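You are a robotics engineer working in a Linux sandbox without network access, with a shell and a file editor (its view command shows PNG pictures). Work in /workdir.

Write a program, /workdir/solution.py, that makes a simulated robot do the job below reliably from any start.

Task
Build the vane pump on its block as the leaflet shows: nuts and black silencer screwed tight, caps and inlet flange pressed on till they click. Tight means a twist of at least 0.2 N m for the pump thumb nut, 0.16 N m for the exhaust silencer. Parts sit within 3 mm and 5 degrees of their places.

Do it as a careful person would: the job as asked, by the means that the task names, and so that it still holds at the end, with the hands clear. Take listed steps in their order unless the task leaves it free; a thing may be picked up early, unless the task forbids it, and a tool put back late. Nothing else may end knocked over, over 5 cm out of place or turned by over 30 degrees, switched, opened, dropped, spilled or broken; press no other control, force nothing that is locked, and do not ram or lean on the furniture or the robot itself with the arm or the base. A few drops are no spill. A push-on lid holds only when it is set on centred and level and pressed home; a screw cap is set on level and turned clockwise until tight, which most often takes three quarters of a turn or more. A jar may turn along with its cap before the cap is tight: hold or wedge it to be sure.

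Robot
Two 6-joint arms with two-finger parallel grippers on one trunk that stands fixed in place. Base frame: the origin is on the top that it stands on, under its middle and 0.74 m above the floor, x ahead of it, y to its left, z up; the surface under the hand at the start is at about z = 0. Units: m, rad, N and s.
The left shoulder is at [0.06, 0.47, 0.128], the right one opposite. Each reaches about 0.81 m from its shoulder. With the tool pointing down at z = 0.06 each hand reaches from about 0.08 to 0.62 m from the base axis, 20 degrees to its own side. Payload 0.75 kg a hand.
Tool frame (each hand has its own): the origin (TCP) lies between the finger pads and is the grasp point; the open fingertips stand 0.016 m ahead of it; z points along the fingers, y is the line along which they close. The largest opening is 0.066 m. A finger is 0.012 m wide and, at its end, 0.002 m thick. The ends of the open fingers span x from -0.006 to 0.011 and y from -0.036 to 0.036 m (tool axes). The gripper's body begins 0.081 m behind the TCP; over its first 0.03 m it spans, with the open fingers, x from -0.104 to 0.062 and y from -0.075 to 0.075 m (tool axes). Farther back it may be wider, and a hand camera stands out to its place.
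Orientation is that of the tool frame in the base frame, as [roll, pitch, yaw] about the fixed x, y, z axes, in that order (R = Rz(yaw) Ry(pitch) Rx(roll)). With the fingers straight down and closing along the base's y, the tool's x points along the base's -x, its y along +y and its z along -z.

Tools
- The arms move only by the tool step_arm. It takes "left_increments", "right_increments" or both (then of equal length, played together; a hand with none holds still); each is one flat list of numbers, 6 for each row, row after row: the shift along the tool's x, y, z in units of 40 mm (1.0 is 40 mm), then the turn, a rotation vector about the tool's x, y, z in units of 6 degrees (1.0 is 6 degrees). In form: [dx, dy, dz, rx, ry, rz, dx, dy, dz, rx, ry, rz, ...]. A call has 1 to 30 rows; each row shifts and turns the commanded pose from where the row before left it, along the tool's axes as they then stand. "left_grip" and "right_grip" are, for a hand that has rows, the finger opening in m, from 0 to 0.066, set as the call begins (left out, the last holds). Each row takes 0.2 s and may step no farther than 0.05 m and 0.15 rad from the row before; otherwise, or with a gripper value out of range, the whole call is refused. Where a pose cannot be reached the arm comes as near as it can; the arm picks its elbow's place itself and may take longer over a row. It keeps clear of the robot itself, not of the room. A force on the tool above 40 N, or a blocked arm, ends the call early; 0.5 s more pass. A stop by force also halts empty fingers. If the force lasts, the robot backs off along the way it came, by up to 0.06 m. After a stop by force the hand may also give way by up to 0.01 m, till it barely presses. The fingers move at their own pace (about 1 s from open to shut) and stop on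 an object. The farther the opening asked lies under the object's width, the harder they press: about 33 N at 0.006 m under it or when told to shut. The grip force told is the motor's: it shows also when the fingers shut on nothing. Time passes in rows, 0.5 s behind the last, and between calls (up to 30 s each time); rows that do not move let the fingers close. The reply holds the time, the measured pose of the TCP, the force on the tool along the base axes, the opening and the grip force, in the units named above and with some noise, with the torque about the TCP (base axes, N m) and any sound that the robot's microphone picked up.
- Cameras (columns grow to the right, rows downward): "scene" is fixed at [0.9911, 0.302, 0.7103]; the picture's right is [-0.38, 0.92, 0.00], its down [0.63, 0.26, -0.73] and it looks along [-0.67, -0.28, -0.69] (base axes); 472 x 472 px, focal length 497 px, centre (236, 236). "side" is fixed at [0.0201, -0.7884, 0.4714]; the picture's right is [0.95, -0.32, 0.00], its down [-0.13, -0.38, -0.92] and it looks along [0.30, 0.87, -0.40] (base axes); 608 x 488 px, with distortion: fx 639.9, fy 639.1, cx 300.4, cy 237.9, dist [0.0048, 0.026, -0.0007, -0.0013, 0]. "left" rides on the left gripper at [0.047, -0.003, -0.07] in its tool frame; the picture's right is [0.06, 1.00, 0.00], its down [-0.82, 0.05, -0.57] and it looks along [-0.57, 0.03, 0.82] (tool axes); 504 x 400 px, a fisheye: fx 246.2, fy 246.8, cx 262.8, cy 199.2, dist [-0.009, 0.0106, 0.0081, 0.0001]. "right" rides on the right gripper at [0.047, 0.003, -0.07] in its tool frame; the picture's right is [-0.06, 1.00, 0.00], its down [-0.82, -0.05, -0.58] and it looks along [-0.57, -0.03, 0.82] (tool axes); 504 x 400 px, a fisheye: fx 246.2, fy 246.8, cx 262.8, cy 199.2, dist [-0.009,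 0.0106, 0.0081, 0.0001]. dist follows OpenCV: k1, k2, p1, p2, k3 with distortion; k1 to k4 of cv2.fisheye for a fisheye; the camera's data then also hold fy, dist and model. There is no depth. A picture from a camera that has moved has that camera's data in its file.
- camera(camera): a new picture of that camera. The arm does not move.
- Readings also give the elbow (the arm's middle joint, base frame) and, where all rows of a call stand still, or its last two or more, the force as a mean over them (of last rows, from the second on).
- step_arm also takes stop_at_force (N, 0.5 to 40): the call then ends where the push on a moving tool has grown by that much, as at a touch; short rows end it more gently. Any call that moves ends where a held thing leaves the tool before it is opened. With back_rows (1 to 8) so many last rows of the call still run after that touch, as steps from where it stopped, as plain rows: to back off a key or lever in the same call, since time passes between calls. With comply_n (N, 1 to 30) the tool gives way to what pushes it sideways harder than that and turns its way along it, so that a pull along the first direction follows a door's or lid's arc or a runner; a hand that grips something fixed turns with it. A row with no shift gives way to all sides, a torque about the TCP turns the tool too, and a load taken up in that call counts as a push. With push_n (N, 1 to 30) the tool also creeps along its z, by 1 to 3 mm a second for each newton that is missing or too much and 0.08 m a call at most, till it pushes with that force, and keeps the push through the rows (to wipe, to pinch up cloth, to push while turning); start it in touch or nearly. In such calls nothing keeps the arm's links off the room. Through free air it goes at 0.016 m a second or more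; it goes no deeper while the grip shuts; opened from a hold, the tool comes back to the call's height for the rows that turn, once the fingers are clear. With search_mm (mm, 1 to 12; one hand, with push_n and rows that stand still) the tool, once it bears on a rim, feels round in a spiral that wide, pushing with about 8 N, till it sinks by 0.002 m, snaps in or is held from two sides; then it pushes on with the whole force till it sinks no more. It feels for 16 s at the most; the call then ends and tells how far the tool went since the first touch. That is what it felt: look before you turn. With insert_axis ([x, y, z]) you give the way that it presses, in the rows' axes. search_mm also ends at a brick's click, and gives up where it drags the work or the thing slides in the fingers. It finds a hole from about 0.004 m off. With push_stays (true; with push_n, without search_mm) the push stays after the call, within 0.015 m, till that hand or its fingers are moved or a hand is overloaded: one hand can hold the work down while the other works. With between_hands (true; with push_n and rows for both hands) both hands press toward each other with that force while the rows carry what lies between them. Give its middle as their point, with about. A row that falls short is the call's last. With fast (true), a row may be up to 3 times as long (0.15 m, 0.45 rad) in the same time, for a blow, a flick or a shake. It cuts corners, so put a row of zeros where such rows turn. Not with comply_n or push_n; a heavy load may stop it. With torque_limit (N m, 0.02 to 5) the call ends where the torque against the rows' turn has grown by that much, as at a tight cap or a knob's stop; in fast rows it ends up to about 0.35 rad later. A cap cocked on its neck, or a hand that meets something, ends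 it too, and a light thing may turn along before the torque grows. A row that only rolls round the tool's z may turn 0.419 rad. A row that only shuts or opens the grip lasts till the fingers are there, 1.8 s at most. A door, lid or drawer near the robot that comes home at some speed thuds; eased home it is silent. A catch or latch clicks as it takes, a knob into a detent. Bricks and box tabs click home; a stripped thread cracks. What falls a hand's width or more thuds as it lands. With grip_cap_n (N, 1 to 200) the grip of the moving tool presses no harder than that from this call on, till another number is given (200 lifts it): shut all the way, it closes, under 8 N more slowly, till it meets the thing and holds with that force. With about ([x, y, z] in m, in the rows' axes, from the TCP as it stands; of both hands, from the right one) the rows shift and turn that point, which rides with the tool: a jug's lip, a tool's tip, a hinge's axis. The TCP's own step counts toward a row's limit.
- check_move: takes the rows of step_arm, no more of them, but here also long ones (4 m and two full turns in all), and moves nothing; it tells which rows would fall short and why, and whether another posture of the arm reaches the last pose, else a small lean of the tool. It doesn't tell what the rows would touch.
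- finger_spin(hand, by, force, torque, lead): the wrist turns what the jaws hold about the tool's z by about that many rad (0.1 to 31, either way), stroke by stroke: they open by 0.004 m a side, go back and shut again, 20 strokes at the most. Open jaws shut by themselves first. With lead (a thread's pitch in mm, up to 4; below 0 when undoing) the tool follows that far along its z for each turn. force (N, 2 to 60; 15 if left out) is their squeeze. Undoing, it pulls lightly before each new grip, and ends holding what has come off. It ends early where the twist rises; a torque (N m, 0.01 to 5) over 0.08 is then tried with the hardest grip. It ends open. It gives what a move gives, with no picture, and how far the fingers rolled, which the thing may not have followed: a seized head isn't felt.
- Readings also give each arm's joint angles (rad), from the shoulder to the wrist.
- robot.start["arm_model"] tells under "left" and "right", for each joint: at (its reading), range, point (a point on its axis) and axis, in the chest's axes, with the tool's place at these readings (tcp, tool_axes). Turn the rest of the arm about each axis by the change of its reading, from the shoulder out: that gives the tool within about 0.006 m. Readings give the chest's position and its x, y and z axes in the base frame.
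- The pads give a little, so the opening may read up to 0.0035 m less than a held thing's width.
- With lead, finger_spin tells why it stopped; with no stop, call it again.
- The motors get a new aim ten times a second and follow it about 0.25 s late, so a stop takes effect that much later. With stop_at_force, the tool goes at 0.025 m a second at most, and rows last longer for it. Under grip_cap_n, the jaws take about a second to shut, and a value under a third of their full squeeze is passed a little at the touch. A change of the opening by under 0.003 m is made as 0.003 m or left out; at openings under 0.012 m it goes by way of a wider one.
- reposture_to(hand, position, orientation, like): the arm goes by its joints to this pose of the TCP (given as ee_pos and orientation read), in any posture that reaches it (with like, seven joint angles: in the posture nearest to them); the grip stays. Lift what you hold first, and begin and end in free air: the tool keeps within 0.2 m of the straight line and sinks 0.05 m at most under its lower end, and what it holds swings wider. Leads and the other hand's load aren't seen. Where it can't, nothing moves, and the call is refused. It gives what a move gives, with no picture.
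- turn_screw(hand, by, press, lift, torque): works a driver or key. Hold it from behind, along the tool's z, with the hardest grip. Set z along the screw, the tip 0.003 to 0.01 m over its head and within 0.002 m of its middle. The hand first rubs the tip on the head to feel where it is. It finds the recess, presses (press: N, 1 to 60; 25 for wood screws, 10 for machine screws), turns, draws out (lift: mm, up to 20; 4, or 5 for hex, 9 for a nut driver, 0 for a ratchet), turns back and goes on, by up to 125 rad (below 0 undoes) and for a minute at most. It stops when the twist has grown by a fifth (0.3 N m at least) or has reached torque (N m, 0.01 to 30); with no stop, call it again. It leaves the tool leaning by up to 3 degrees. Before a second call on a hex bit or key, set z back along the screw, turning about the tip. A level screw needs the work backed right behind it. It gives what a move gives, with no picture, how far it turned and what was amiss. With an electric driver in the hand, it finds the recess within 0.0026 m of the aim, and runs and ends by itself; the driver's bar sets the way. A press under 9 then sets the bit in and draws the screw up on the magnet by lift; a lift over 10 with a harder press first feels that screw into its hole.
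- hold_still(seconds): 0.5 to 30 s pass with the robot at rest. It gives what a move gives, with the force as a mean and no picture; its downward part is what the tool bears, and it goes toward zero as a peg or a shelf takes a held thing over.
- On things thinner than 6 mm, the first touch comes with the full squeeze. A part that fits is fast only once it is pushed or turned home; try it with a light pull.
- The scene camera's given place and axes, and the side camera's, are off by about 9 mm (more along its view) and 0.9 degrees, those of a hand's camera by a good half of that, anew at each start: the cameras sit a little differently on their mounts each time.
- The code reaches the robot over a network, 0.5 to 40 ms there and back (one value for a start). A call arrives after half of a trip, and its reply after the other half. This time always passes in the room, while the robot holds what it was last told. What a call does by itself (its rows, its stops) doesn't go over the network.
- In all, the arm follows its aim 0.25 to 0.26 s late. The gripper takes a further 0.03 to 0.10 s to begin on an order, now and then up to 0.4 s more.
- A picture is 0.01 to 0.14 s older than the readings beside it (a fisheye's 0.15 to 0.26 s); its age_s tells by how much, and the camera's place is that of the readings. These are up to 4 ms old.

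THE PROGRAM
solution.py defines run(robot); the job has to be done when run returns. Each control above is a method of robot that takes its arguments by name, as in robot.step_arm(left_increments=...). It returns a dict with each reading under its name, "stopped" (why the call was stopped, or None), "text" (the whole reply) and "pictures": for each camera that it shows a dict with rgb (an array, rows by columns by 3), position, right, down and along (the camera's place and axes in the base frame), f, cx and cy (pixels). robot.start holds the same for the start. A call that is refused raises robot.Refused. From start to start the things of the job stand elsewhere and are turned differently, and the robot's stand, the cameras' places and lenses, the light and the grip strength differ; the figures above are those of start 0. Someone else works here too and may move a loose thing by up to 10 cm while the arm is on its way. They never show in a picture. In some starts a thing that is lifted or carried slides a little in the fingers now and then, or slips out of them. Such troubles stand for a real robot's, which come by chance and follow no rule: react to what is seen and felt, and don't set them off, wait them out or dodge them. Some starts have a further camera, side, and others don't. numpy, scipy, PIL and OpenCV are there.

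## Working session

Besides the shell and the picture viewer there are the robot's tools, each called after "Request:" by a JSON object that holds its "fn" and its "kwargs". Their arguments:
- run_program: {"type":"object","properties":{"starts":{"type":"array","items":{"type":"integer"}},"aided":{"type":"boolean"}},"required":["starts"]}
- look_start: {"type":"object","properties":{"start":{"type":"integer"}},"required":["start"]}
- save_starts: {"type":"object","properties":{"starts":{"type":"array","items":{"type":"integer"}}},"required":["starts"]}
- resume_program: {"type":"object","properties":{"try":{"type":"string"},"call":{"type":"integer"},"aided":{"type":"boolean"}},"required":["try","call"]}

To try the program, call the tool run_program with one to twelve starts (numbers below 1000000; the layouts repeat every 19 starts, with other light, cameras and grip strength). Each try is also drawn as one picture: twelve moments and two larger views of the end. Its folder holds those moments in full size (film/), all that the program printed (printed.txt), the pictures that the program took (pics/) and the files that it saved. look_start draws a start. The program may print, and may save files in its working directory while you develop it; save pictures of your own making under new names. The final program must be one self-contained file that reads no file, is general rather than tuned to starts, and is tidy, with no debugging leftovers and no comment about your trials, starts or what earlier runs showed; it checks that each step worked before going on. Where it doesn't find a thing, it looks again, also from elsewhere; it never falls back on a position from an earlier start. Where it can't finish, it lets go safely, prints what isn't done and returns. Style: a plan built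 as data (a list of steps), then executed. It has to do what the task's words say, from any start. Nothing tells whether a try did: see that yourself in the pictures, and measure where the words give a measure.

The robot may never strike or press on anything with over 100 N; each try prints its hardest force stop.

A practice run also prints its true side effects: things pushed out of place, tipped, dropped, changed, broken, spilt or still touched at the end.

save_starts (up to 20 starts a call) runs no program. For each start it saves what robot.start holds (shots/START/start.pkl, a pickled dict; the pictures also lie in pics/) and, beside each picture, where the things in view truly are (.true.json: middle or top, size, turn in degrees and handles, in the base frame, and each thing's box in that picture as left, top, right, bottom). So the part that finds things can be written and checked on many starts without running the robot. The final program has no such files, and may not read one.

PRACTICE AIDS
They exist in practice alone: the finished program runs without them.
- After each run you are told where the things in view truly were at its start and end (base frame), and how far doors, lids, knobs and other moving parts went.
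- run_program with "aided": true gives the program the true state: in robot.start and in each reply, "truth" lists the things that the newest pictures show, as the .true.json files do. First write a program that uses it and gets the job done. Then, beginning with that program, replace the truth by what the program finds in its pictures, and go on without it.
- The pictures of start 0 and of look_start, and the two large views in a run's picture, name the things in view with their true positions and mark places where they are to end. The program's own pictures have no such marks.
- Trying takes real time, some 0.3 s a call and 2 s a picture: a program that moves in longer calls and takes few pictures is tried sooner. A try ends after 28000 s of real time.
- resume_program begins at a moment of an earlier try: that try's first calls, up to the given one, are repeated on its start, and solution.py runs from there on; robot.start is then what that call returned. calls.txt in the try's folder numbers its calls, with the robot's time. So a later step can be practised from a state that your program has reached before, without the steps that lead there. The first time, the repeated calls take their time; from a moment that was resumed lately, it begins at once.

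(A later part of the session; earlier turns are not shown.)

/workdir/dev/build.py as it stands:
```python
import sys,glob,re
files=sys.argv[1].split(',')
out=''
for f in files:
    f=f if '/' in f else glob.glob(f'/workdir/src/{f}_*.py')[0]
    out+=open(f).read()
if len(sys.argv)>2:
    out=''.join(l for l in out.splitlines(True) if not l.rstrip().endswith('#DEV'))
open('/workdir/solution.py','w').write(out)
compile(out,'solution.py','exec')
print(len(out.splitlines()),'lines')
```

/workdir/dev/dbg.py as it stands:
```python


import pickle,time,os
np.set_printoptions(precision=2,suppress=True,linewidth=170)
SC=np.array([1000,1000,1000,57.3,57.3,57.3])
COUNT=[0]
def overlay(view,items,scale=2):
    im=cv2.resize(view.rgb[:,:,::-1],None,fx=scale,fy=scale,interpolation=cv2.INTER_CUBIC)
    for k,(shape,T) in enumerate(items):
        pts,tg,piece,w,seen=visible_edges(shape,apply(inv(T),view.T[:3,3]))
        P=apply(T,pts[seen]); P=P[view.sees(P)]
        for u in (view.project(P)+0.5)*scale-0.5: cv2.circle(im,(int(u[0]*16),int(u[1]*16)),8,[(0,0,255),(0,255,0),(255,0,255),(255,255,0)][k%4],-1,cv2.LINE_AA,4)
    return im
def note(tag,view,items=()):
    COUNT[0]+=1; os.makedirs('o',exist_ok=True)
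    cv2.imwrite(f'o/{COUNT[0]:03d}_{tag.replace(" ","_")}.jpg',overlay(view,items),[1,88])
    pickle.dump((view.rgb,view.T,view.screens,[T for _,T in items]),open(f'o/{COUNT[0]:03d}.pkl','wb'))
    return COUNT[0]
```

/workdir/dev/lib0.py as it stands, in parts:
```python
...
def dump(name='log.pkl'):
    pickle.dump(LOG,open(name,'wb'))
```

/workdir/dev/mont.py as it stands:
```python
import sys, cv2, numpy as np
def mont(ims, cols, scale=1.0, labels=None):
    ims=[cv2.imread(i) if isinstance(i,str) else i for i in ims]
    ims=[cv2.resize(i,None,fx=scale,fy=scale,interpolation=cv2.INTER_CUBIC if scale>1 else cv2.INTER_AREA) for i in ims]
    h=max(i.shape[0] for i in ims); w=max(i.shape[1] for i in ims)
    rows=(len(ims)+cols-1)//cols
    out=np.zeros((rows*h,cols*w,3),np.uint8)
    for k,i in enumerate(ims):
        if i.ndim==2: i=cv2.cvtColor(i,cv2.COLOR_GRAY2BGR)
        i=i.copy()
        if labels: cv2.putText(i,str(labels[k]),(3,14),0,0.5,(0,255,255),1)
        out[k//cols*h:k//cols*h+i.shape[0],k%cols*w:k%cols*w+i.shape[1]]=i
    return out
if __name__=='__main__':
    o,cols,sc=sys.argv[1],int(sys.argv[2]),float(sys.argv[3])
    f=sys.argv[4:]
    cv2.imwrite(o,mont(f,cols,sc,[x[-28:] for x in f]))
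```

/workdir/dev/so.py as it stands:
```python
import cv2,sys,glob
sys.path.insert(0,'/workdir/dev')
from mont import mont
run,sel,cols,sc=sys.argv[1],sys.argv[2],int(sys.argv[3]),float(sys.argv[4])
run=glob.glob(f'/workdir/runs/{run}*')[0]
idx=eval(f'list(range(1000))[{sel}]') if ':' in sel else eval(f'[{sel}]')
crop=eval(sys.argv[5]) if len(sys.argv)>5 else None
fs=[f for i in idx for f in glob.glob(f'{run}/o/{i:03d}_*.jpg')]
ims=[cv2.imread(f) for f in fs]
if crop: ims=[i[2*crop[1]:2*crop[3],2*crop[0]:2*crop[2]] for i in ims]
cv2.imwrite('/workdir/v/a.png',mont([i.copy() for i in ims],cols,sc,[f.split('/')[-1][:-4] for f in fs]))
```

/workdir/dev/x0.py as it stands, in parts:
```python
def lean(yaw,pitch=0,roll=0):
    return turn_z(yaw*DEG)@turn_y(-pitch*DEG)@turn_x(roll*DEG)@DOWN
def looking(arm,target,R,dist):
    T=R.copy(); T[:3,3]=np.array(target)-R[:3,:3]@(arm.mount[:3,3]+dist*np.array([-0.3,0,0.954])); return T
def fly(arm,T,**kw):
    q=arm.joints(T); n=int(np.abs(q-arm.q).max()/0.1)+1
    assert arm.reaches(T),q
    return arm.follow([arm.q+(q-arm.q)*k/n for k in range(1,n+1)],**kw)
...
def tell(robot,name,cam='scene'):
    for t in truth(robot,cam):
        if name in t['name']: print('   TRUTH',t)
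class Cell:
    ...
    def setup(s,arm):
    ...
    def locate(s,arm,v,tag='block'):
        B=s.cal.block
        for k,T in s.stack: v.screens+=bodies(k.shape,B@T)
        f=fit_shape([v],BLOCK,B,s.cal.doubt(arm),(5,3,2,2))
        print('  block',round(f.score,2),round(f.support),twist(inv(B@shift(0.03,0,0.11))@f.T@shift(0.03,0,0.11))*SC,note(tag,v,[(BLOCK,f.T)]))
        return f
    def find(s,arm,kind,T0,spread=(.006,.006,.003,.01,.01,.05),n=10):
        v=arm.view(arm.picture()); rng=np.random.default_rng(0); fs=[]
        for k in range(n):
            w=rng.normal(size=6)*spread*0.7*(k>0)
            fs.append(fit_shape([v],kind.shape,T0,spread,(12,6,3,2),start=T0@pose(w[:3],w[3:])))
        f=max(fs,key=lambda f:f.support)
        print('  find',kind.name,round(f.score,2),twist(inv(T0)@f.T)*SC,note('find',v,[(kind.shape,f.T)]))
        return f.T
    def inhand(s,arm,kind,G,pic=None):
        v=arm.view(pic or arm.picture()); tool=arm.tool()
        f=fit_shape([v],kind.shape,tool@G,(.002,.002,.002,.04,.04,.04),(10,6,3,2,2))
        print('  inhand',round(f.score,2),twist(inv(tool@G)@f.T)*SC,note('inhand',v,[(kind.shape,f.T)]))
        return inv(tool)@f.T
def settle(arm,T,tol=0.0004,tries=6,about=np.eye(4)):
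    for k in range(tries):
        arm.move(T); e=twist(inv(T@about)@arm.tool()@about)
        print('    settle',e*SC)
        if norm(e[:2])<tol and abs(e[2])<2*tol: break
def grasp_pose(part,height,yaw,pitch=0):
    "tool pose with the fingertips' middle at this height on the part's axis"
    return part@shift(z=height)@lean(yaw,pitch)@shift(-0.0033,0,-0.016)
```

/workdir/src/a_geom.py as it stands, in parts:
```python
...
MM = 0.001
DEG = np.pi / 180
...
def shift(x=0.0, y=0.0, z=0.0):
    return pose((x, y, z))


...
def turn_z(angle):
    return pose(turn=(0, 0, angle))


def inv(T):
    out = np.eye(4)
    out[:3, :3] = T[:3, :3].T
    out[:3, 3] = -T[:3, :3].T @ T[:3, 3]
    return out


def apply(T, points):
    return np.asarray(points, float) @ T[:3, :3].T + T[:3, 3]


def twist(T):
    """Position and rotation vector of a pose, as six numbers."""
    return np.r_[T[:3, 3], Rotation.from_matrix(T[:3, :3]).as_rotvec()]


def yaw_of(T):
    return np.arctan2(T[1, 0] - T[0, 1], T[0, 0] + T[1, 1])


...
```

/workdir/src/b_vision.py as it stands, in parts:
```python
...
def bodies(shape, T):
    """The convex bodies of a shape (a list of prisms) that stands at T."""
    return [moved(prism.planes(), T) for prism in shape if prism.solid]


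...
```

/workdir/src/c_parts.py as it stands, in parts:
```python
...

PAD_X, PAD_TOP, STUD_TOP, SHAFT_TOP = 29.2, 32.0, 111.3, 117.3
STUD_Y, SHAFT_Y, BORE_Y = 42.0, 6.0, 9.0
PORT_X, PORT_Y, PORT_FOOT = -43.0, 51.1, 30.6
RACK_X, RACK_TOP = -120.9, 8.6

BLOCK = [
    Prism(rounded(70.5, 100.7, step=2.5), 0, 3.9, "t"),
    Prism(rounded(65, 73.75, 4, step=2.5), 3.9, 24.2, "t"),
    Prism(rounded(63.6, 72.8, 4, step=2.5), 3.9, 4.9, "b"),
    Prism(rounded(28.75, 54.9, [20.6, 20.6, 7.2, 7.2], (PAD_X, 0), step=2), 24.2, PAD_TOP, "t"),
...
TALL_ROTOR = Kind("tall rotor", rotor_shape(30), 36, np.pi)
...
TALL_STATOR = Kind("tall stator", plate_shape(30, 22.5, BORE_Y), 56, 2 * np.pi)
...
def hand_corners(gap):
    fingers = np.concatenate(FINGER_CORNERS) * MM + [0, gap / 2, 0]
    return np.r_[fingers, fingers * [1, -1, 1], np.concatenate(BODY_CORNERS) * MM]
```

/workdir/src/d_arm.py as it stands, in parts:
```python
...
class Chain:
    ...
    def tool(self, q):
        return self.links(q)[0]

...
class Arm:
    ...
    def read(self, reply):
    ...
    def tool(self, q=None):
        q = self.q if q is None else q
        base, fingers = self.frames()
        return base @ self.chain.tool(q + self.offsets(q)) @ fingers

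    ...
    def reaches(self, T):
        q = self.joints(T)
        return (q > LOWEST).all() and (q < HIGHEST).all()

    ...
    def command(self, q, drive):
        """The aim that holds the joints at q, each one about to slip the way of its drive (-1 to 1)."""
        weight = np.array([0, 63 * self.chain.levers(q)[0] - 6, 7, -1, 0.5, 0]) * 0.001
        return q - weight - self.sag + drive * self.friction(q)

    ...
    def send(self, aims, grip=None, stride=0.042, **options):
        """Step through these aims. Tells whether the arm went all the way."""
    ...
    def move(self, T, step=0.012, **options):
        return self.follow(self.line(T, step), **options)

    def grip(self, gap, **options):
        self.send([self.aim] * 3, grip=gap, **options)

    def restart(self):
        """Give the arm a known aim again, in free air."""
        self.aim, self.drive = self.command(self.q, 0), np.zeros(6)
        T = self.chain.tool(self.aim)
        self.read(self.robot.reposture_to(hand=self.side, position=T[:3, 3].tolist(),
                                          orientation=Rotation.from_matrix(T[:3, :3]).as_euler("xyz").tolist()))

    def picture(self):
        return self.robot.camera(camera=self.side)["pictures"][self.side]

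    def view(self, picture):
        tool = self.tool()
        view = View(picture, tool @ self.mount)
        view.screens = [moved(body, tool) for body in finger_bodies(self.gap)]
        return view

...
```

View /workdir/v/a.png

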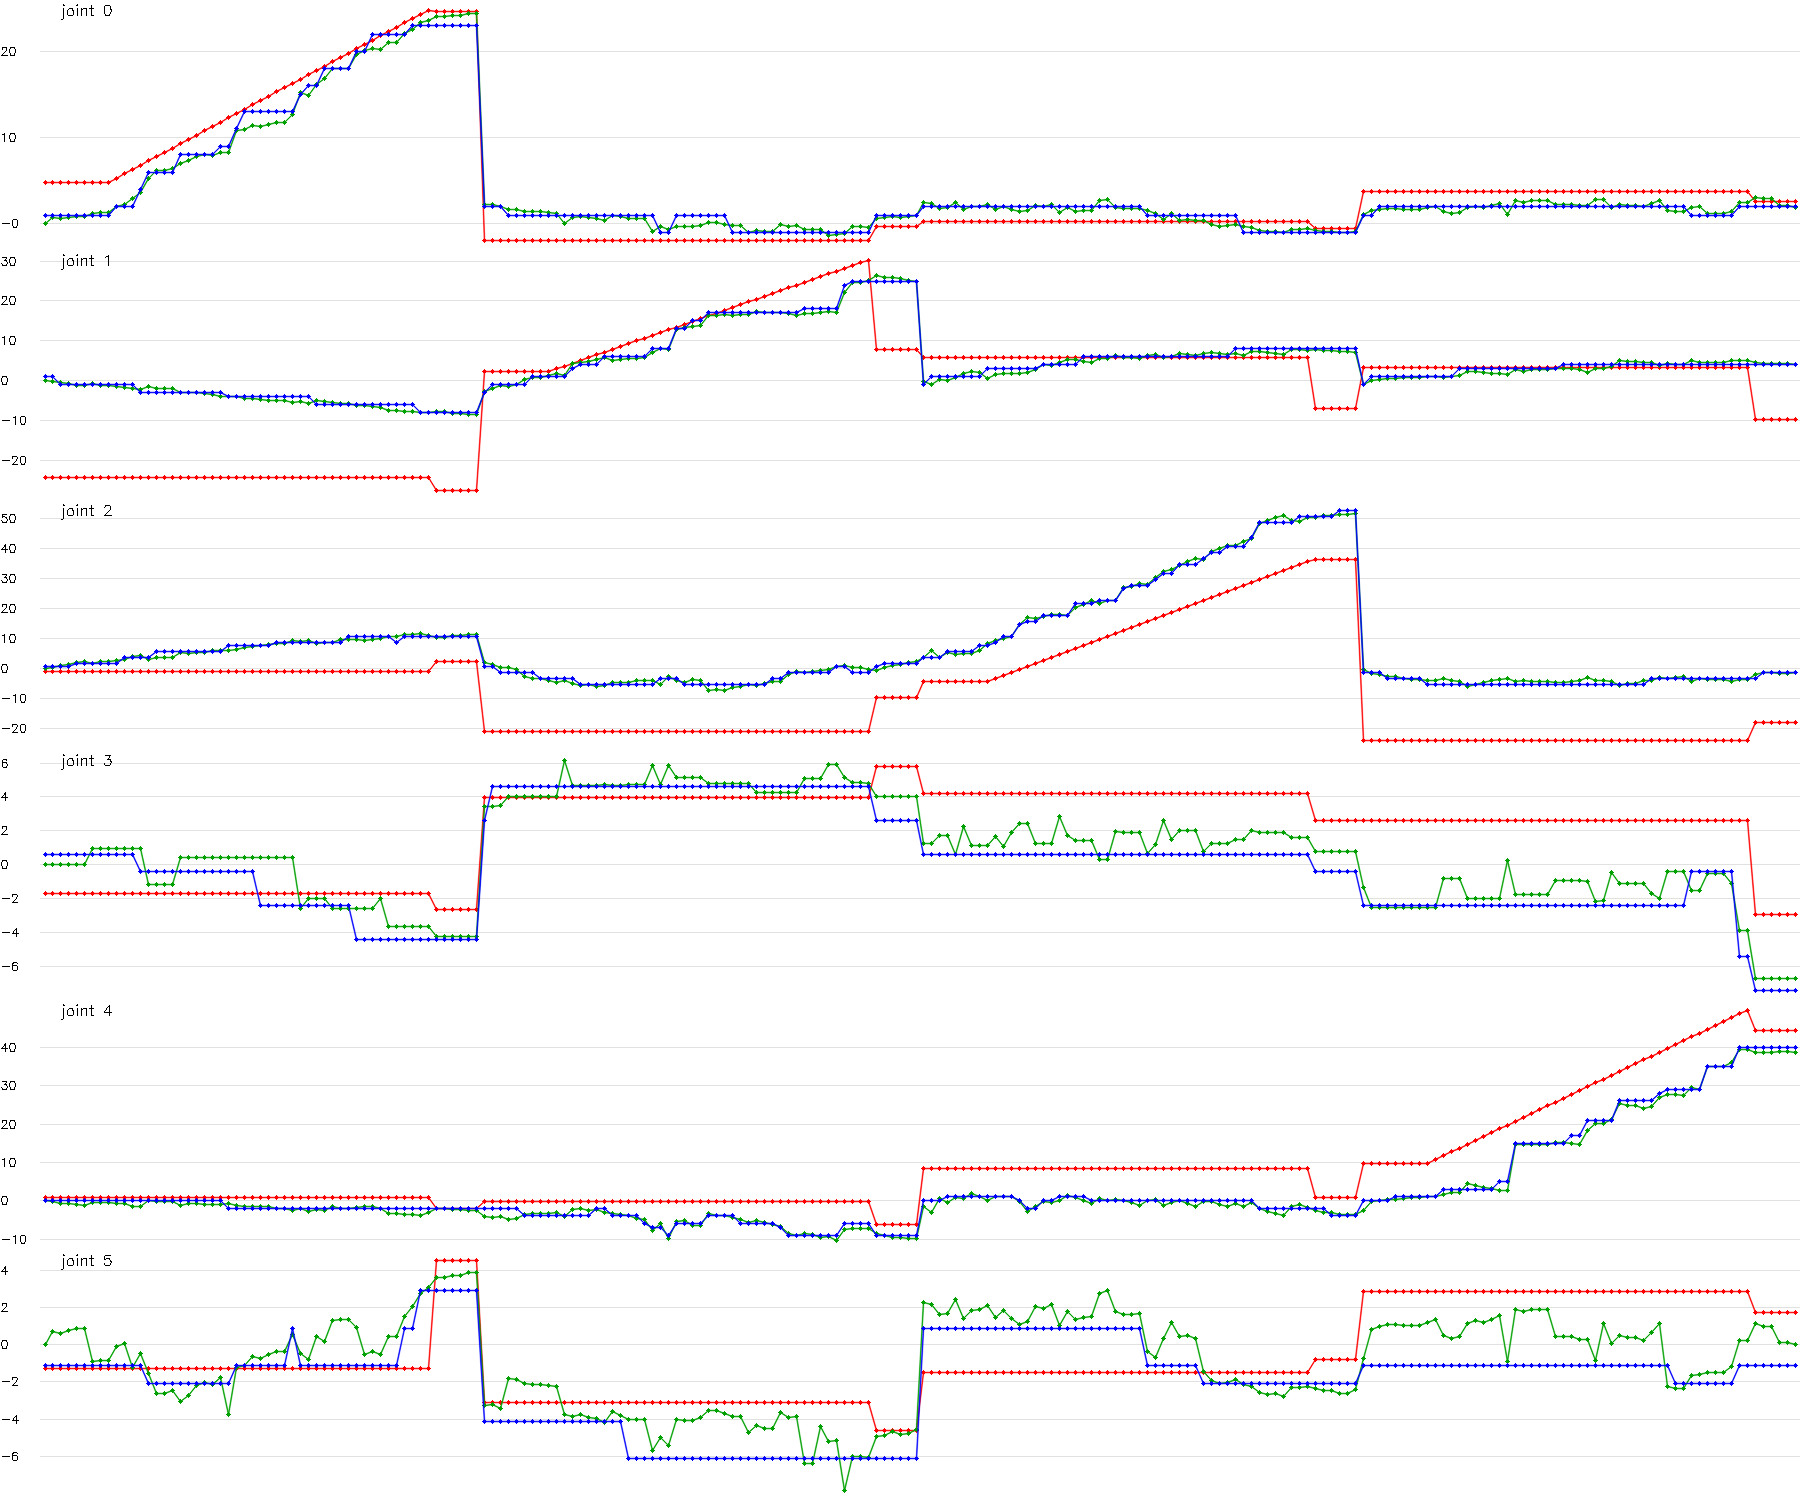

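```bash
cd /workdir; cat >> dev/x0.py <<'EOF'
def level(T): return shift(*T[:3,3])@turn_z(yaw_of(T))
def up(T,z): T=T.copy(); T[2,3]=z; return T
def pick(C,arm,kind,P,height,yaw,pitch=0,gap=None,zs=0.19):
    gap=gap or min(kind.width+0.016,0.066)
    fly(arm,up(grasp_pose(P,height,yaw,pitch),zs),grip=0.066)
    arm.move(grasp_pose(P,kind.height+0.05,yaw,pitch),step=0.03)
    P=level(C.find(arm,kind,P))
    arm.move(grasp_pose(P,kind.height+0.012,yaw,pitch),grip=gap)
    P=level(C.find(arm,kind,P,n=2,spread=(.002,.002,.002,.01,.01,.02)))
    settle(arm,grasp_pose(P,height,yaw,pitch),tol=0.001,tries=3)
    G=inv(arm.tool())@P
    arm.grip(0.0); arm.grip(0.0); print('gap',arm.gap,arm.squeeze)
    T=arm.tool(); arm.move(shift(z=0.03)@T); print('  lift err',twist(inv(shift(z=0.03)@T)@arm.tool())*SC,'sag',arm.sag*1000)
    G=C.inhand(arm,kind,G)
    arm.move(up(T,zs),step=0.03); print('  lift err',twist(inv(up(T,zs))@arm.tool())*SC,'sag',arm.sag*1000)
    return C.inhand(arm,kind,G)
def sight(C,arm,kind,G):
    pic=arm.picture(); G=C.inhand(arm,kind,G,pic); v=arm.view(pic); v.screens+=bodies(kind.shape,arm.tool()@G)
    f=C.locate(arm,v)
    return G,f.T
def put(C,arm,kind,G,place,entry):
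    "place: in block frame"
    B=C.cal.block
    at=lambda z:B@up(place,z)
    fly(arm,at(entry+0.012)@inv(G))
    G,B=sight(C,arm,kind,G)
    settle(arm,at(entry+0.003)@inv(G),tol=0.0007,tries=4,about=G)
    G,B=sight(C,arm,kind,G)
    print('  hover',twist(inv(place)@inv(B)@arm.tool()@G)*SC)
    z=entry+0.003
    while z>place[2,3]:
        z=max(z-(0.004 if z>entry-0.015 else 0.012),place[2,3]-0.001)
        arm.move(at(z)@inv(G),relax=False,step=0.004)
        e=twist(inv(at(z))@arm.tool()@G); print('  z',round(z*1000),e*SC,arm.force)
        if e[2]>0.006: print('STUCK'); break
    G,B=sight(C,arm,kind,G); print('  end',twist(inv(place)@inv(B)@arm.tool()@G)*SC)
    arm.send([arm.command(arm.q,0)]); arm.grip(min(kind.width+0.01,0.066)); arm.sag*=0
    tell(C.robot,kind.name,arm.side)
    arm.move(up(arm.tool(),0.17))
    C.stack.append((kind,place))
EOF
cat > dev/x1.py <<'EOF'
def run(robot):
    C=Cell(robot,(0.24,0.05)); L,R=C.arms
    R.restart(); fly(R,shift(0.25,-0.35,0.25)@lean(30))
    C.setup(L)
    G=pick(C,L,TALL_ROTOR,shift(0.231,0.293)@turn_z((-158+90)*DEG),0.019,-90)
    put(C,L,TALL_ROTOR,G,shift(PAD_X*MM,SHAFT_Y*MM,PAD_TOP*MM),SHAFT_TOP*MM)
    G=pick(C,L,TALL_STATOR,shift(0.141,0.097)@turn_z((-82+90)*DEG),0.017,-90)
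    put(C,L,TALL_STATOR,G,shift(PAD_X*MM,0,PAD_TOP*MM),STUD_TOP*MM)
    v=L.view(L.picture()); C.locate(L,v)
EOF
python3 dev/build.py a,b,c,d,dev/dbg.py,dev/x0.py,dev/x1.py
```

```text
853 lines
```

Request:
{"fn": "run_program", "kwargs": {"starts": [0], "aided": true}}

```text
start 0: the program ran to its end; ended at 128 s after 90 calls; force stops 0; side effects: none; picture: runs/010_start0/film.png
truly, at the start (base frame, m): tall rotor middle [0.231, 0.293, 0.015], turned -158.0 degrees; tall stator middle [0.141, 0.097, 0.015], turned -82.0 degrees; dividing plate middle [0.441, 0.218, 0.005], turned 93.0 degrees; short rotor middle [0.236, -0.108, 0.01], turned -94.0 degrees; short stator middle [0.48, -0.156, 0.01], turned -164.0 degrees; end plate middle [0.288, -0.252, 0.006], turned 28.0 degrees; brown vane middle [0.24, 0.104, 0.019], turned -90.0 degrees; brown vane middle [0.24, 0.068, 0.019], turned -90.0 degrees; black vane middle [0.24, 0.032, 0.014], turned -90.0 degrees; black vane middle [0.24, -0.004, 0.014], turned -90.0 degrees; pump thumb nut middle [0.388, -0.211, 0.009], turned -166.0 degrees; pump thumb nut middle [0.321, -0.16, 0.009], turned -79.0 degrees; shaft cap middle [0.41, -0.283, 0.009], turned -96.0 degrees; inlet flange middle [0.264, 0.212, 0.015], turned 2.0 degrees; ballast cap middle [0.643, 0.255, 0.009], turned 42.0 degrees; exhaust silencer middle [0.521, -0.073, 0.016], turned 153.0 degrees
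truly, at the end (base frame, m): tall rotor middle [0.39, 0.056, 0.049], turned -90.0 degrees; tall stator middle [0.39, 0.05, 0.049], turned -90.0 degrees; dividing plate middle [0.441, 0.218, 0.005], turned 93.0 degrees; short rotor middle [0.236, -0.108, 0.01], turned -94.0 degrees; short stator middle [0.48, -0.156, 0.01], turned -164.0 degrees; end plate middle [0.288, -0.252, 0.006], turned 28.0 degrees; brown vane middle [0.24, 0.104, 0.019], turned -90.0 degrees; brown vane middle [0.24, 0.068, 0.019], turned -90.0 degrees; black vane middle [0.24, 0.032, 0.014], turned -90.0 degrees; black vane middle [0.24, -0.004, 0.014], turned -90.0 degrees; pump thumb nut middle [0.388, -0.211, 0.009], turned -166.0 degrees; pump thumb nut middle [0.321, -0.16, 0.009], turned -79.0 degrees; shaft cap middle [0.41, -0.283, 0.009], turned -96.0 degrees; inlet flange middle [0.264, 0.212, 0.015], turned 2.0 degrees; ballast cap middle [0.643, 0.255, 0.009], turned 42.0 degrees; exhaust silencer middle [0.521, -0.073, 0.016], turned 153.0 degrees
 [ 19.6 -23.5   4.8]
  z 76 [ 0.21  0.77  1.87 -0.15  0.   -0.01] [ 16.1 -18.9   2.9]
  z 64 [ 0.26  0.81  0.17  0.37 -0.02 -0.02] [ 4.2 -3.5  6.1]
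  z 52 [ 0.1   0.82 -0.93  0.25 -0.02 -0.05] [ 3.  -4.4  5. ]
  z 40 [ 0.35  1.07 -1.05  0.47  0.11 -0.06] [ 3.1 -2.3  5.8]
  z 31 [0.3  0.9  4.06 0.24 0.04 0.16] [ 7.4 -8.9 17.7]
  inhand 0.66 [ 0.1  -0.23 -0.08 -0.4  -0.25  0.16] 19
  block 0.64 99 [ 0.4   0.29  0.64 -0.06  0.03 -0.01] 20
  end [ 0.14  0.46  2.07 -0.05 -0.09  0.32]
   TRUTH {'name': 'tall rotor', 'centre': [0.39, 0.056, 0.049], 'size': [0.036, 0.036, 0.03], 'yaw': -90.0, 'tilt': 0, 'foot_top_z': [0.034, 0.064]}
  find tall stator 0.82 [ 6.88  0.59 -1.5   0.12  0.2   0.01] 21
  find tall stator 0.79 [-0.07 -0.42 -0.43  0.05 -0.05 -0.  ] 22
    settle [ 0.6   0.29  0.01 -0.14 -0.06 -0.13]
gap 0.0556 32.9
  lift err [ 0.83 -0.24  2.08 -0.11  0.29 -0.04] sag [ 0.39  1.63  1.9   0.   -1.41 -1.61]
  inhand 0.8 [ 0.27  0.04  0.24  0.19 -0.03  0.18] 23
  lift err [ 0.33  0.35  4.   -0.11  0.41 -0.11] sag [ 0.39  3.16  3.94  0.   -2.89 -1.61]
  inhand 0.87 [-0.06  0.57 -2.59  1.68  0.25 -0.04] 24
  inhand 0.82 [ 0.06 -0.1  -0.06 -0.16 -0.1   0.06] 25
  block 0.87 58 [ 0.54  0.04 -0.16 -0.04 -0.04 -0.02] 26
    settle [-0.35  0.33 -0.72  0.25  0.03 -0.03]
  inhand 0.78 [-0.05 -0.02 -0.    0.01  0.16 -0.03] 27
  block 0.83 58 [ 0.69  0.39 -0.1   0.03 -0.03 -0.  ] 28
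  hover [-0.55 -0.04 81.51  0.19  0.18 -0.08]
  z 110 [-0.55 -0.14 -1.99  0.19  0.18 -0.09] [ 19.9 -26.7   3.6]
  z 106 [-0.71  0.26 -2.39  0.19  0.3  -0.1 ] [ 21.5 -26.7   3. ]
  z 102 [-0.47  0.09 -1.05  0.09 -0.11  0.07] [ 21.3 -26.8   3.6]
  z 98 [-1.   -0.05  0.43  0.02  0.11  0.01] [ 15.1 -20.1   2.8]
  z 94 [-0.15 -0.28  0.35 -0.02 -0.12  0.  ] [  7.4 -10.    0.6]
  z 82 [-0.93 -0.22 -1.56  0.09  0.   -0.02] [-7.5  8.7 -3.1]
  z 70 [-0.32 -0.68 -1.66 -0.02 -0.01 -0.04] [ 2.2 -5.4  3.8]
  z 58 [-0.42 -0.49  0.23 -0.02 -0.01 -0.06] [ 2.6 -4.9  2.9]
  z 46 [-0.51 -0.16 -0.37 -0.14 -0.01 -0.08] [ 2.7 -3.8  2.9]
  z 34 [-0.11  0.07  0.33 -0.25 -0.02 -0.1 ] [ 2.6 -4.9  3.4]
  z 31 [-0.36  0.07  1.72 -0.09  0.05  0.02] [-9.1 10.8  0.5]
  inhand 0.72 [ 0.06  0.32 -0.08 -0.18 -0.15  0.06] 29
  block 0.62 64 [ 0.16  0.27  0.6  -0.01 -0.12  0.05] 30
  end [ 0.12  0.57 -0.06 -0.23 -0.01  0.02]
   TRUTH {'name': 'tall stator', 'centre': [0.39, 0.05, 0.049], 'size': [0.108, 0.056, 0.03], 'yaw': -90.0, 'tilt': 0, 'foot_top_z': [0.034, 0.064]}
  block 0.8 123 [ 0.32 -0.18 -0.04  0.04 -0.02 -0.01] 31
```

```bash
cd /workdir; tail -n +12 runs/010*/printed.txt
```

```text
[ 0.    0.24 -0.21 -0.5  -1.58 -3.89] [-1.96  0.38 -0.    0.   -0.59  0.4  -0.47 -0.   -0.07 -0.04  0.09  0.58  2.25  0.24] [367.95  50.84   0.     0.     0.     0.05]
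  find tall rotor 0.87 [ 1.53  6.78  2.23 -0.04 -0.01  0.48] 11
  find tall rotor 0.8 [-0.09  0.24 -0.9  -0.03  0.05 -0.07] 12
    settle [ 0.76 -0.38  0.07  0.18 -0.01 -0.04]
gap 0.036 32.8
  lift err [ 0.01 -0.38  1.12  0.02  0.14 -0.05] sag [ 2.39  1.46  2.86  0.47 -5.    1.33]
  inhand 0.79 [-0.54  0.17 -0.46 -0.19  0.18 -0.28] 13
  lift err [ 0.82 -0.9  -0.49  0.15 -0.07 -0.15] sag [ 2.39  1.46  2.37  0.47 -3.63  1.33]
  inhand 0.8 [ 0.02 -0.05 -0.06 -0.05 -0.12  0.05] 14
  inhand 0.74 [-0.02  0.19  0.13 -0.12  0.04  0.21] 15
  block 0.74 110 [-0.17  0.6   0.03  0.07  0.2  -0.04] 16
    settle [ 0.15  0.99 -2.36  0.28  0.24  0.13]
    settle [ 0.12  0.82 -0.15  0.17  0.12  0.07]
    settle [ 0.23  0.45 -0.15  0.06  0.11  0.07]
  inhand 0.79 [ 0.01 -0.13 -4.42 -0.23 -0.05 -0.09] 17
  block 0.73 106 [ 0.29 -0.06 -0.29  0.05  0.15 -0.01] 18
  hover [-0.21  0.99 84.05 -0.16  0.12 -0.05]
  z 116 [ 0.26  1.13 -0.25  0.19  0.14 -0.04] [-18.8  24.6 -12.1]
  z 112 [ 0.35  0.53  1.56  0.19  0.03 -0.11] [ 20.7 -24.    6.1]
  z 108 [-0.31  0.73 -1.75  0.36  0.15 -0.12] [ 21.3 -26.    4.9]
  z 104 [-0.4   0.93 -2.45  0.36  0.15 -0.01] [ 16.8 -19.6   1.9]
  z 100 [-0.57  0.85 -2.05  0.24  0.15 -0.02] [ 21.2 -25.    5.4]
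  z 88 [-0.19  0.64 -0.25 -0.05  0.24  0.08] [ 19.6 -23.5   4.8]
  z 76 [ 0.21  0.77  1.87 -0.15  0.   -0.01] [ 16.1 -18.9   2.9]
  z 64 [ 0.26  0.81  0.17  0.37 -0.02 -0.02] [ 4.2 -3.5  6.1]
  z 52 [ 0.1   0.82 -0.93  0.25 -0.02 -0.05] [ 3.  -4.4  5. ]
  z 40 [ 0.35  1.07 -1.05  0.47  0.11 -0.06] [ 3.1 -2.3  5.8]
  z 31 [0.3  0.9  4.06 0.24 0.04 0.16] [ 7.4 -8.9 17.7]
  inhand 0.66 [ 0.1  -0.23 -0.08 -0.4  -0.25  0.16] 19
  block 0.64 99 [ 0.4   0.29  0.64 -0.06  0.03 -0.01] 20
  end [ 0.14  0.46  2.07 -0.05 -0.09  0.32]
   TRUTH {'name': 'tall rotor', 'centre': [0.39, 0.056, 0.049], 'size': [0.036, 0.036, 0.03], 'yaw': -90.0, 'tilt': 0, 'foot_top_z': [0.034, 0.064]}
  find tall stator 0.82 [ 6.88  0.59 -1.5   0.12  0.2   0.01] 21
  find tall stator 0.79 [-0.07 -0.42 -0.43  0.05 -0.05 -0.  ] 22
    settle [ 0.6   0.29  0.01 -0.14 -0.06 -0.13]
gap 0.0556 32.9
  lift err [ 0.83 -0.24  2.08 -0.11  0.29 -0.04] sag [ 0.39  1.63  1.9   0.   -1.41 -1.61]
  inhand 0.8 [ 0.27  0.04  0.24  0.19 -0.03  0.18] 23
  lift err [ 0.33  0.35  4.   -0.11  0.41 -0.11] sag [ 0.39  3.16  3.94  0.   -2.89 -1.61]
  inhand 0.87 [-0.06  0.57 -2.59  1.68  0.25 -0.04] 24
  inhand 0.82 [ 0.06 -0.1  -0.06 -0.16 -0.1   0.06] 25
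  block 0.87 58 [ 0.54  0.04 -0.16 -0.04 -0.04 -0.02] 26
    settle [-0.35  0.33 -0.72  0.25  0.03 -0.03]
  inhand 0.78 [-0.05 -0.02 -0.    0.01  0.16 -0.03] 27
  block 0.83 58 [ 0.69  0.39 -0.1   0.03 -0.03 -0.  ] 28
  hover [-0.55 -0.04 81.51  0.19  0.18 -0.08]
  z 110 [-0.55 -0.14 -1.99  0.19  0.18 -0.09] [ 19.9 -26.7   3.6]
  z 106 [-0.71  0.26 -2.39  0.19  0.3  -0.1 ] [ 21.5 -26.7   3. ]
  z 102 [-0.47  0.09 -1.05  0.09 -0.11  0.07] [ 21.3 -26.8   3.6]
  z 98 [-1.   -0.05  0.43  0.02  0.11  0.01] [ 15.1 -20.1   2.8]
  z 94 [-0.15 -0.28  0.35 -0.02 -0.12  0.  ] [  7.4 -10.    0.6]
  z 82 [-0.93 -0.22 -1.56  0.09  0.   -0.02] [-7.5  8.7 -3.1]
  z 70 [-0.32 -0.68 -1.66 -0.02 -0.01 -0.04] [ 2.2 -5.4  3.8]
  z 58 [-0.42 -0.49  0.23 -0.02 -0.01 -0.06] [ 2.6 -4.9  2.9]
  z 46 [-0.51 -0.16 -0.37 -0.14 -0.01 -0.08] [ 2.7 -3.8  2.9]
  z 34 [-0.11  0.07  0.33 -0.25 -0.02 -0.1 ] [ 2.6 -4.9  3.4]
  z 31 [-0.36  0.07  1.72 -0.09  0.05  0.02] [-9.1 10.8  0.5]
  inhand 0.72 [ 0.06  0.32 -0.08 -0.18 -0.15  0.06] 29
  block 0.62 64 [ 0.16  0.27  0.6  -0.01 -0.12  0.05] 30
  end [ 0.12  0.57 -0.06 -0.23 -0.01  0.02]
   TRUTH {'name': 'tall stator', 'centre': [0.39, 0.05, 0.049], 'size': [0.108, 0.056, 0.03], 'yaw': -90.0, 'tilt': 0, 'foot_top_z': [0.034, 0.064]}
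  block 0.8 123 [ 0.32 -0.18 -0.04  0.04 -0.02 -0.01] 31
```

```bash
cd /workdir; python3 dev/so.py 010 17,18,27,28,29,31 3 0.62
```

```text
(no output)
```

View /workdir/v/a.png

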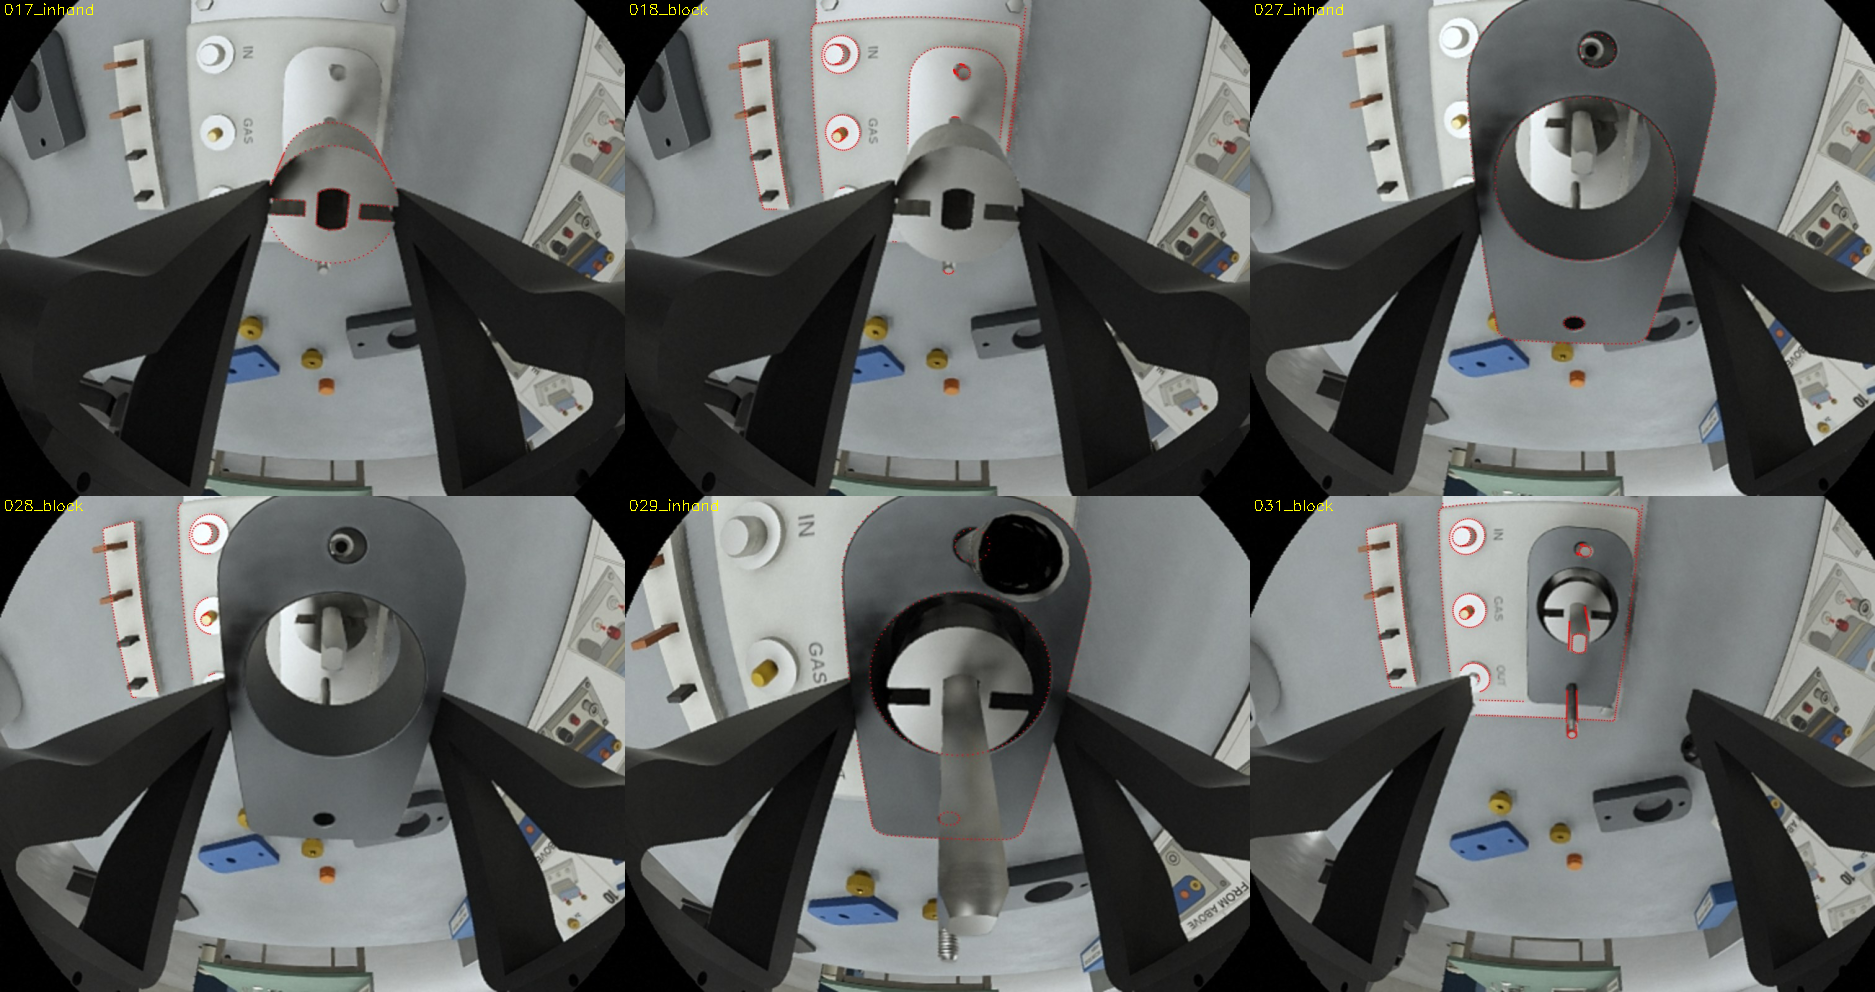

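```bash
cd /workdir; python3 - <<'EOF'
s=open('src/c_parts.py').read()
s=s.replace("29.2, 32.0, 111.3, 117.3","29.2, 34.0, 113.3, 119.3").replace("-43.0, 51.1, 30.6","-43.0, 51.1, 32.6").replace("-120.9, 8.6","-120.9, 10.6")
s=s.replace("0, 3.9, \"t\"","0, 5.9, \"t\"").replace("3.9, 24.2","5.9, 26.2").replace("3.9, 4.9","5.9, 6.9").replace("24.2","26.2").replace("114.5","116.5").replace("101.5","103.5").replace("40.8","42.8").replace("36.6","38.6")
open('src/c_parts.py','w').write(s)
EOF
sed -n 5,24p src/c_parts.py; head -20 runs/010*/calls.txt; tail -3 runs/010*/calls.txt
cat >> dev/dbg.py <<'EOF'
class Counting:
    def __init__(s,robot): s.r=robot; s.n=0; s.start=robot.start; s.Refused=robot.Refused
    def __getattr__(s,name):
        if name.startswith('__'): raise AttributeError(name)
        f=getattr(s.r,name)
        def call(*a,**k):
            s.n+=1; return f(*a,**k)
        return call
class Keep(pickle.Pickler):
    def persistent_id(s,o):
        if isinstance(o,Counting): return ('robot',)
        if isinstance(o,type) and globals().get(o.__name__) is o: return ('global',o.__name__)
        if isinstance(o,Kind):
            for k,v in globals().items():
                if v is o: return ('global',k)
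def checkpoint(state,robot):
    os.makedirs('ck',exist_ok=True); Keep(open(f'ck/{robot.n}.pkl','wb')).dump(state); print('CHECKPOINT',robot.n)
def restore(robot,run,n):
    import glob
    class Load(pickle.Unpickler):
        def persistent_load(s,p): return robot if p[0]=='robot' else globals()[p[1]]
    robot.n=n
    return Load(open(glob.glob(f'/workdir/runs/{run}*/ck/{n}.pkl')[0],'rb')).load()
EOF
cat > dev/x1.py <<'EOF'
def run(robot):
    robot=Counting(robot)
    C=Cell(robot,(0.24,0.05)); L,R=C.arms
    R.restart(); fly(R,shift(0.25,-0.35,0.25)@lean(30))
    C.setup(L)
    G=pick(C,L,TALL_ROTOR,shift(0.231,0.293)@turn_z((-158+90)*DEG),0.015,-90)
    put(C,L,TALL_ROTOR,G,shift(PAD_X*MM,SHAFT_Y*MM,PAD_TOP*MM),SHAFT_TOP*MM)
    def orbit(tag,c,views):
        for yaw,pitch,dist in views:
            T=looking(L,apply(C.cal.block,c),lean(yaw,pitch),dist)
            if not L.reaches(T) or apply(T,hand_corners(0.066))[:,2].min()<0.128: print('skip',yaw,pitch); continue
            fly(L,T,grip=0.066); v=L.view(L.picture()); C.locate(L,v,tag)
    V=[(-90,-10,0.165),(-90,20,0.2),(-45,0,0.175),(-45,30,0.22),(0,0,0.175),(0,25,0.21),(-135,10,0.18),(-170,-10,0.18),(45,0,0.18)]
    orbit('orbA',[0.029,0,0.06],V)
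    fly(L,shift(0.25,0.1,0.2)@lean(-90))
    G=pick(C,L,TALL_STATOR,shift(0.141,0.097)@turn_z((-82+90)*DEG),0.015,-90)
    put(C,L,TALL_STATOR,G,shift(PAD_X*MM,0,PAD_TOP*MM),STUD_TOP*MM)
    orbit('orbB',[0.029,0,0.06],V)
    fly(L,shift(0.25,0.1,0.2)@lean(-90))
    checkpoint(C,robot)
EOF
python3 dev/build.py a,b,c,d,dev/dbg.py,dev/x0.py,dev/x1.py
```

```text
PAD_X, PAD_TOP, STUD_TOP, SHAFT_TOP = 29.2, 34.0, 113.3, 119.3
STUD_Y, SHAFT_Y, BORE_Y = 42.0, 6.0, 9.0
PORT_X, PORT_Y, PORT_FOOT = -43.0, 51.1, 32.6
RACK_X, RACK_TOP = -120.9, 10.6

BLOCK = [
    Prism(rounded(70.5, 100.7, step=2.5), 0, 5.9, "t"),
    Prism(rounded(65, 73.75, 4, step=2.5), 5.9, 26.2, "t"),
    Prism(rounded(63.6, 72.8, 4, step=2.5), 5.9, 6.9, "b"),
    Prism(rounded(28.75, 54.9, [20.6, 20.6, 7.2, 7.2], (PAD_X, 0), step=2), 26.2, PAD_TOP, "t"),
    Prism(rounded(14.15, 70, 0, (RACK_X, 0), step=2.5), 0, RACK_TOP, "t"),
    Prism(flatted(5.9, 3.9, (PAD_X, SHAFT_Y)), PAD_TOP, 116.5, "bs"),
    Prism(flatted(4.0, 2.7, (PAD_X, SHAFT_Y)), 116.5, SHAFT_TOP, "t"),
    *[prism for y in (STUD_Y, -STUD_Y) for prism in (
        Prism(circle(2.9, (PAD_X, y)), PAD_TOP, 103.5, "s"),
        Prism(circle(2.15, (PAD_X, y)), 103.5, STUD_TOP, "ts"))],
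    *[prism for y, radius, top in ((PORT_Y, 6.0, 42.8), (0, 3.5, 42.8), (-PORT_Y, 3.7, 38.6)) for prism in (
        Prism(circle(12, (PORT_X, y)), 26.2, PORT_FOOT, "t"),
        Prism(circle(radius, (PORT_X, y)), PORT_FOOT, top))]]

1 0.8 s reposture_to
2 4.1 s step_arm
3 4.8 s reposture_to
4 7.9 s step_arm
5 7.9 s camera
6 12.1 s step_arm
7 12.1 s camera
8 15.8 s step_arm
9 15.8 s camera
10 18.3 s step_arm
11 18.3 s camera
12 22.2 s step_arm
13 22.2 s camera
14 26.1 s step_arm
15 26.1 s camera
16 30.9 s step_arm
17 30.9 s camera
18 33.8 s step_arm
19 33.8 s camera
20 37.5 s step_arm
88 124.3 s camera
89 127.8 s step_arm
90 127.8 s camera
887 lines
```

Request:
{"fn": "run_program", "kwargs": {"starts": [0], "aided": true}}

```text
start 0: the program ran to its end; ended at 224 s after 130 calls; force stops 1, the hardest at 44 N; side effects: none; picture: runs/011_start0/film.png
truly, at the start (base frame, m): tall rotor middle [0.231, 0.293, 0.015], turned -158.0 degrees; tall stator middle [0.141, 0.097, 0.015], turned -82.0 degrees; dividing plate middle [0.441, 0.218, 0.005], turned 93.0 degrees; short rotor middle [0.236, -0.108, 0.01], turned -94.0 degrees; short stator middle [0.48, -0.156, 0.01], turned -164.0 degrees; end plate middle [0.288, -0.252, 0.006], turned 28.0 degrees; brown vane middle [0.24, 0.104, 0.019], turned -90.0 degrees; brown vane middle [0.24, 0.068, 0.019], turned -90.0 degrees; black vane middle [0.24, 0.032, 0.014], turned -90.0 degrees; black vane middle [0.24, -0.004, 0.014], turned -90.0 degrees; pump thumb nut middle [0.388, -0.211, 0.009], turned -166.0 degrees; pump thumb nut middle [0.321, -0.16, 0.009], turned -79.0 degrees; shaft cap middle [0.41, -0.283, 0.009], turned -96.0 degrees; inlet flange middle [0.264,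 0.212, 0.015], turned 2.0 degrees; ballast cap middle [0.643, 0.255, 0.009], turned 42.0 degrees; exhaust silencer middle [0.521, -0.073, 0.016], turned 153.0 degrees
truly, at the end (base frame, m): tall rotor middle [0.39, 0.055, 0.049], turned -90.0 degrees; tall stator middle [0.157, 0.138, 0.015], turned -98.0 degrees; dividing plate middle [0.441, 0.218, 0.005], turned 93.0 degrees; short rotor middle [0.236, -0.108, 0.01], turned -94.0 degrees; short stator middle [0.48, -0.156, 0.01], turned -164.0 degrees; end plate middle [0.288, -0.252, 0.006], turned 28.0 degrees; brown vane middle [0.24, 0.104, 0.019], turned -90.0 degrees; brown vane middle [0.24, 0.068, 0.019], turned -90.0 degrees; black vane middle [0.24, 0.032, 0.014], turned -90.0 degrees; black vane middle [0.24, -0.004, 0.014], turned -90.0 degrees; pump thumb nut middle [0.388, -0.211, 0.009], turned -166.0 degrees; pump thumb nut middle [0.321, -0.16, 0.009], turned -79.0 degrees; shaft cap middle [0.41, -0.283, 0.009], turned -96.0 degrees; inlet flange middle [0.264, 0.212, 0.015], turned 2.0 degrees; ballast cap middle [0.643, 0.255, 0.009], turned 42.0 degrees; exhaust silencer middle [0.521, -0.073, 0.016], turned 153.0 degrees
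block 0.75 178 [ 0.6   0.21 -0.08 -0.07 -0.01  0.07] 28
  find tall stator 0.13 [-11.51   3.7   -0.65  -0.02  -0.04   0.29] 29
  find tall stator 0.13 [-0.46 -0.65  0.71  0.04 -0.05  0.04] 30
    settle [ -3.89   1.32 -15.72  -0.49  -1.7   -0.91]
    settle [ -3.9    1.32 -15.84  -0.5   -1.87  -0.96]
    settle [ -4.12   1.51 -15.85  -0.34  -2.    -1.02]
gap 0.0 24.6
  lift err [-1.12 -0.47 -3.05 -0.07 -0.85  0.42] sag [-2.07 -7.1  -6.03  2.24  5.1   2.87]
  inhand 0.11 [-0.99  0.84  0.27 -0.25 -0.99 -0.56] 31
  lift err [-0.19  1.3  -3.52 -0.02 -0.63  0.05] sag [-2.07 -9.54 -6.4   2.24  4.61  2.87]
  inhand 0.15 [ 1.29  1.34  0.17  0.01 -0.46 -0.83] 32
  inhand 0.19 [-2.08 -0.15  0.83  1.21 -0.31 -1.19] 33
  block 0.86 50 [-0.03  0.19 -0.21  0.05  0.06 -0.01] 34
    settle [ 0.45 -2.05  0.33 -0.4   0.16 -0.16]
    settle [ 0.81 -1.5  -1.56 -0.33  0.11 -0.16]
    settle [-0.52 -0.41  1.66 -0.21  0.01 -0.15]
    settle [-0.74 -0.99  1.06 -0.07  0.26 -0.15]
  inhand 0.18 [-1.02 -0.31 -1.7   0.37 -1.78 -2.08] 35
  block 0.83 56 [-0.7  -0.18  1.35 -0.09  0.22  0.03] 36
  hover [-1.1  -0.95 80.11  0.44 -1.68 -2.28]
  z 112 [ 0.11 -0.19  0.43 -0.32  0.03  0.01] [-16.8  18.7  -7.3]
  z 108 [ 0.8   0.69 -0.74  0.02  0.08  0.06] [ 7.6 -9.2  7.7]
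  z 104 [ 0.72 -0.64  2.54 -0.13 -0.06  0.06] [ 22.5 -25.    7.3]
  z 100 [ 0.21 -1.53  0.23 -0.16 -0.19 -0.18] [ 23.3 -25.6   7.8]
  z 96 [-0.52 -1.11 -0.26 -0.16 -0.19 -0.36] [ 23.5 -25.2   7.2]
  z 84 [ 0.19 -0.11  3.94 -0.4  -0.12 -0.16] [ 12.  -14.1   2.7]
  z 72 [ 1.24 -1.83  1.51 -0.63 -0.46  0.1 ] [ 18.5 -21.2  12.2]
  z 60 [-0.04 -4.78  4.86 -1.01 -0.58 -0.43] [ 16.6 -20.6  15.4]
  z 48 [-2.47 -8.1   7.21 -1.55 -0.44 -0.69] [ 0.7 -4.6  7.6]
STUCK
  inhand 0.21 [-0.91  1.58 -1.13 -2.2   0.25  2.34] 37
  block 0.78 78 [0.24 0.11 0.23 0.1  0.05 0.01] 38
  end [-4.45 -7.02 21.48 -3.96  0.02  1.67]
   TRUTH {'name': 'tall stator', 'centre': [0.157, 0.138, 0.015], 'size': [0.108, 0.056, 0.03], 'yaw': -98.0, 'tilt': 0, 'foot_top_z': [0.0, 0.03]}
skip -90 -10
  block 0.72 137 [ 0.11  0.41 -0.47  0.14 -0.   -0.08] 39
  block 0.74 122 [ 0.19 -0.28  0.26  0.01 -0.01  0.02] 40
  block 0.73 135 [ 0.42 -0.27  0.22 -0.08 -0.09 -0.07] 41
  block 0.73 120 [ 0.77 -0.8  -0.64 -0.13 -0.16  0.07] 42
  block 0.73 130 [-0.13 -0.45  0.12 -0.06 -0.11 -0.  ] 43
  block 0.7 144 [ 0.    0.41 -0.26  0.26 -0.   -0.  ] 44
  block 0.75 159 [ 0.42 -0.02  0.16  0.1  -0.19  0.08] 45
  block 0.76 140 [0.44 0.39 0.1  0.03 0.01 0.05] 46
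CHECKPOINT 130
```

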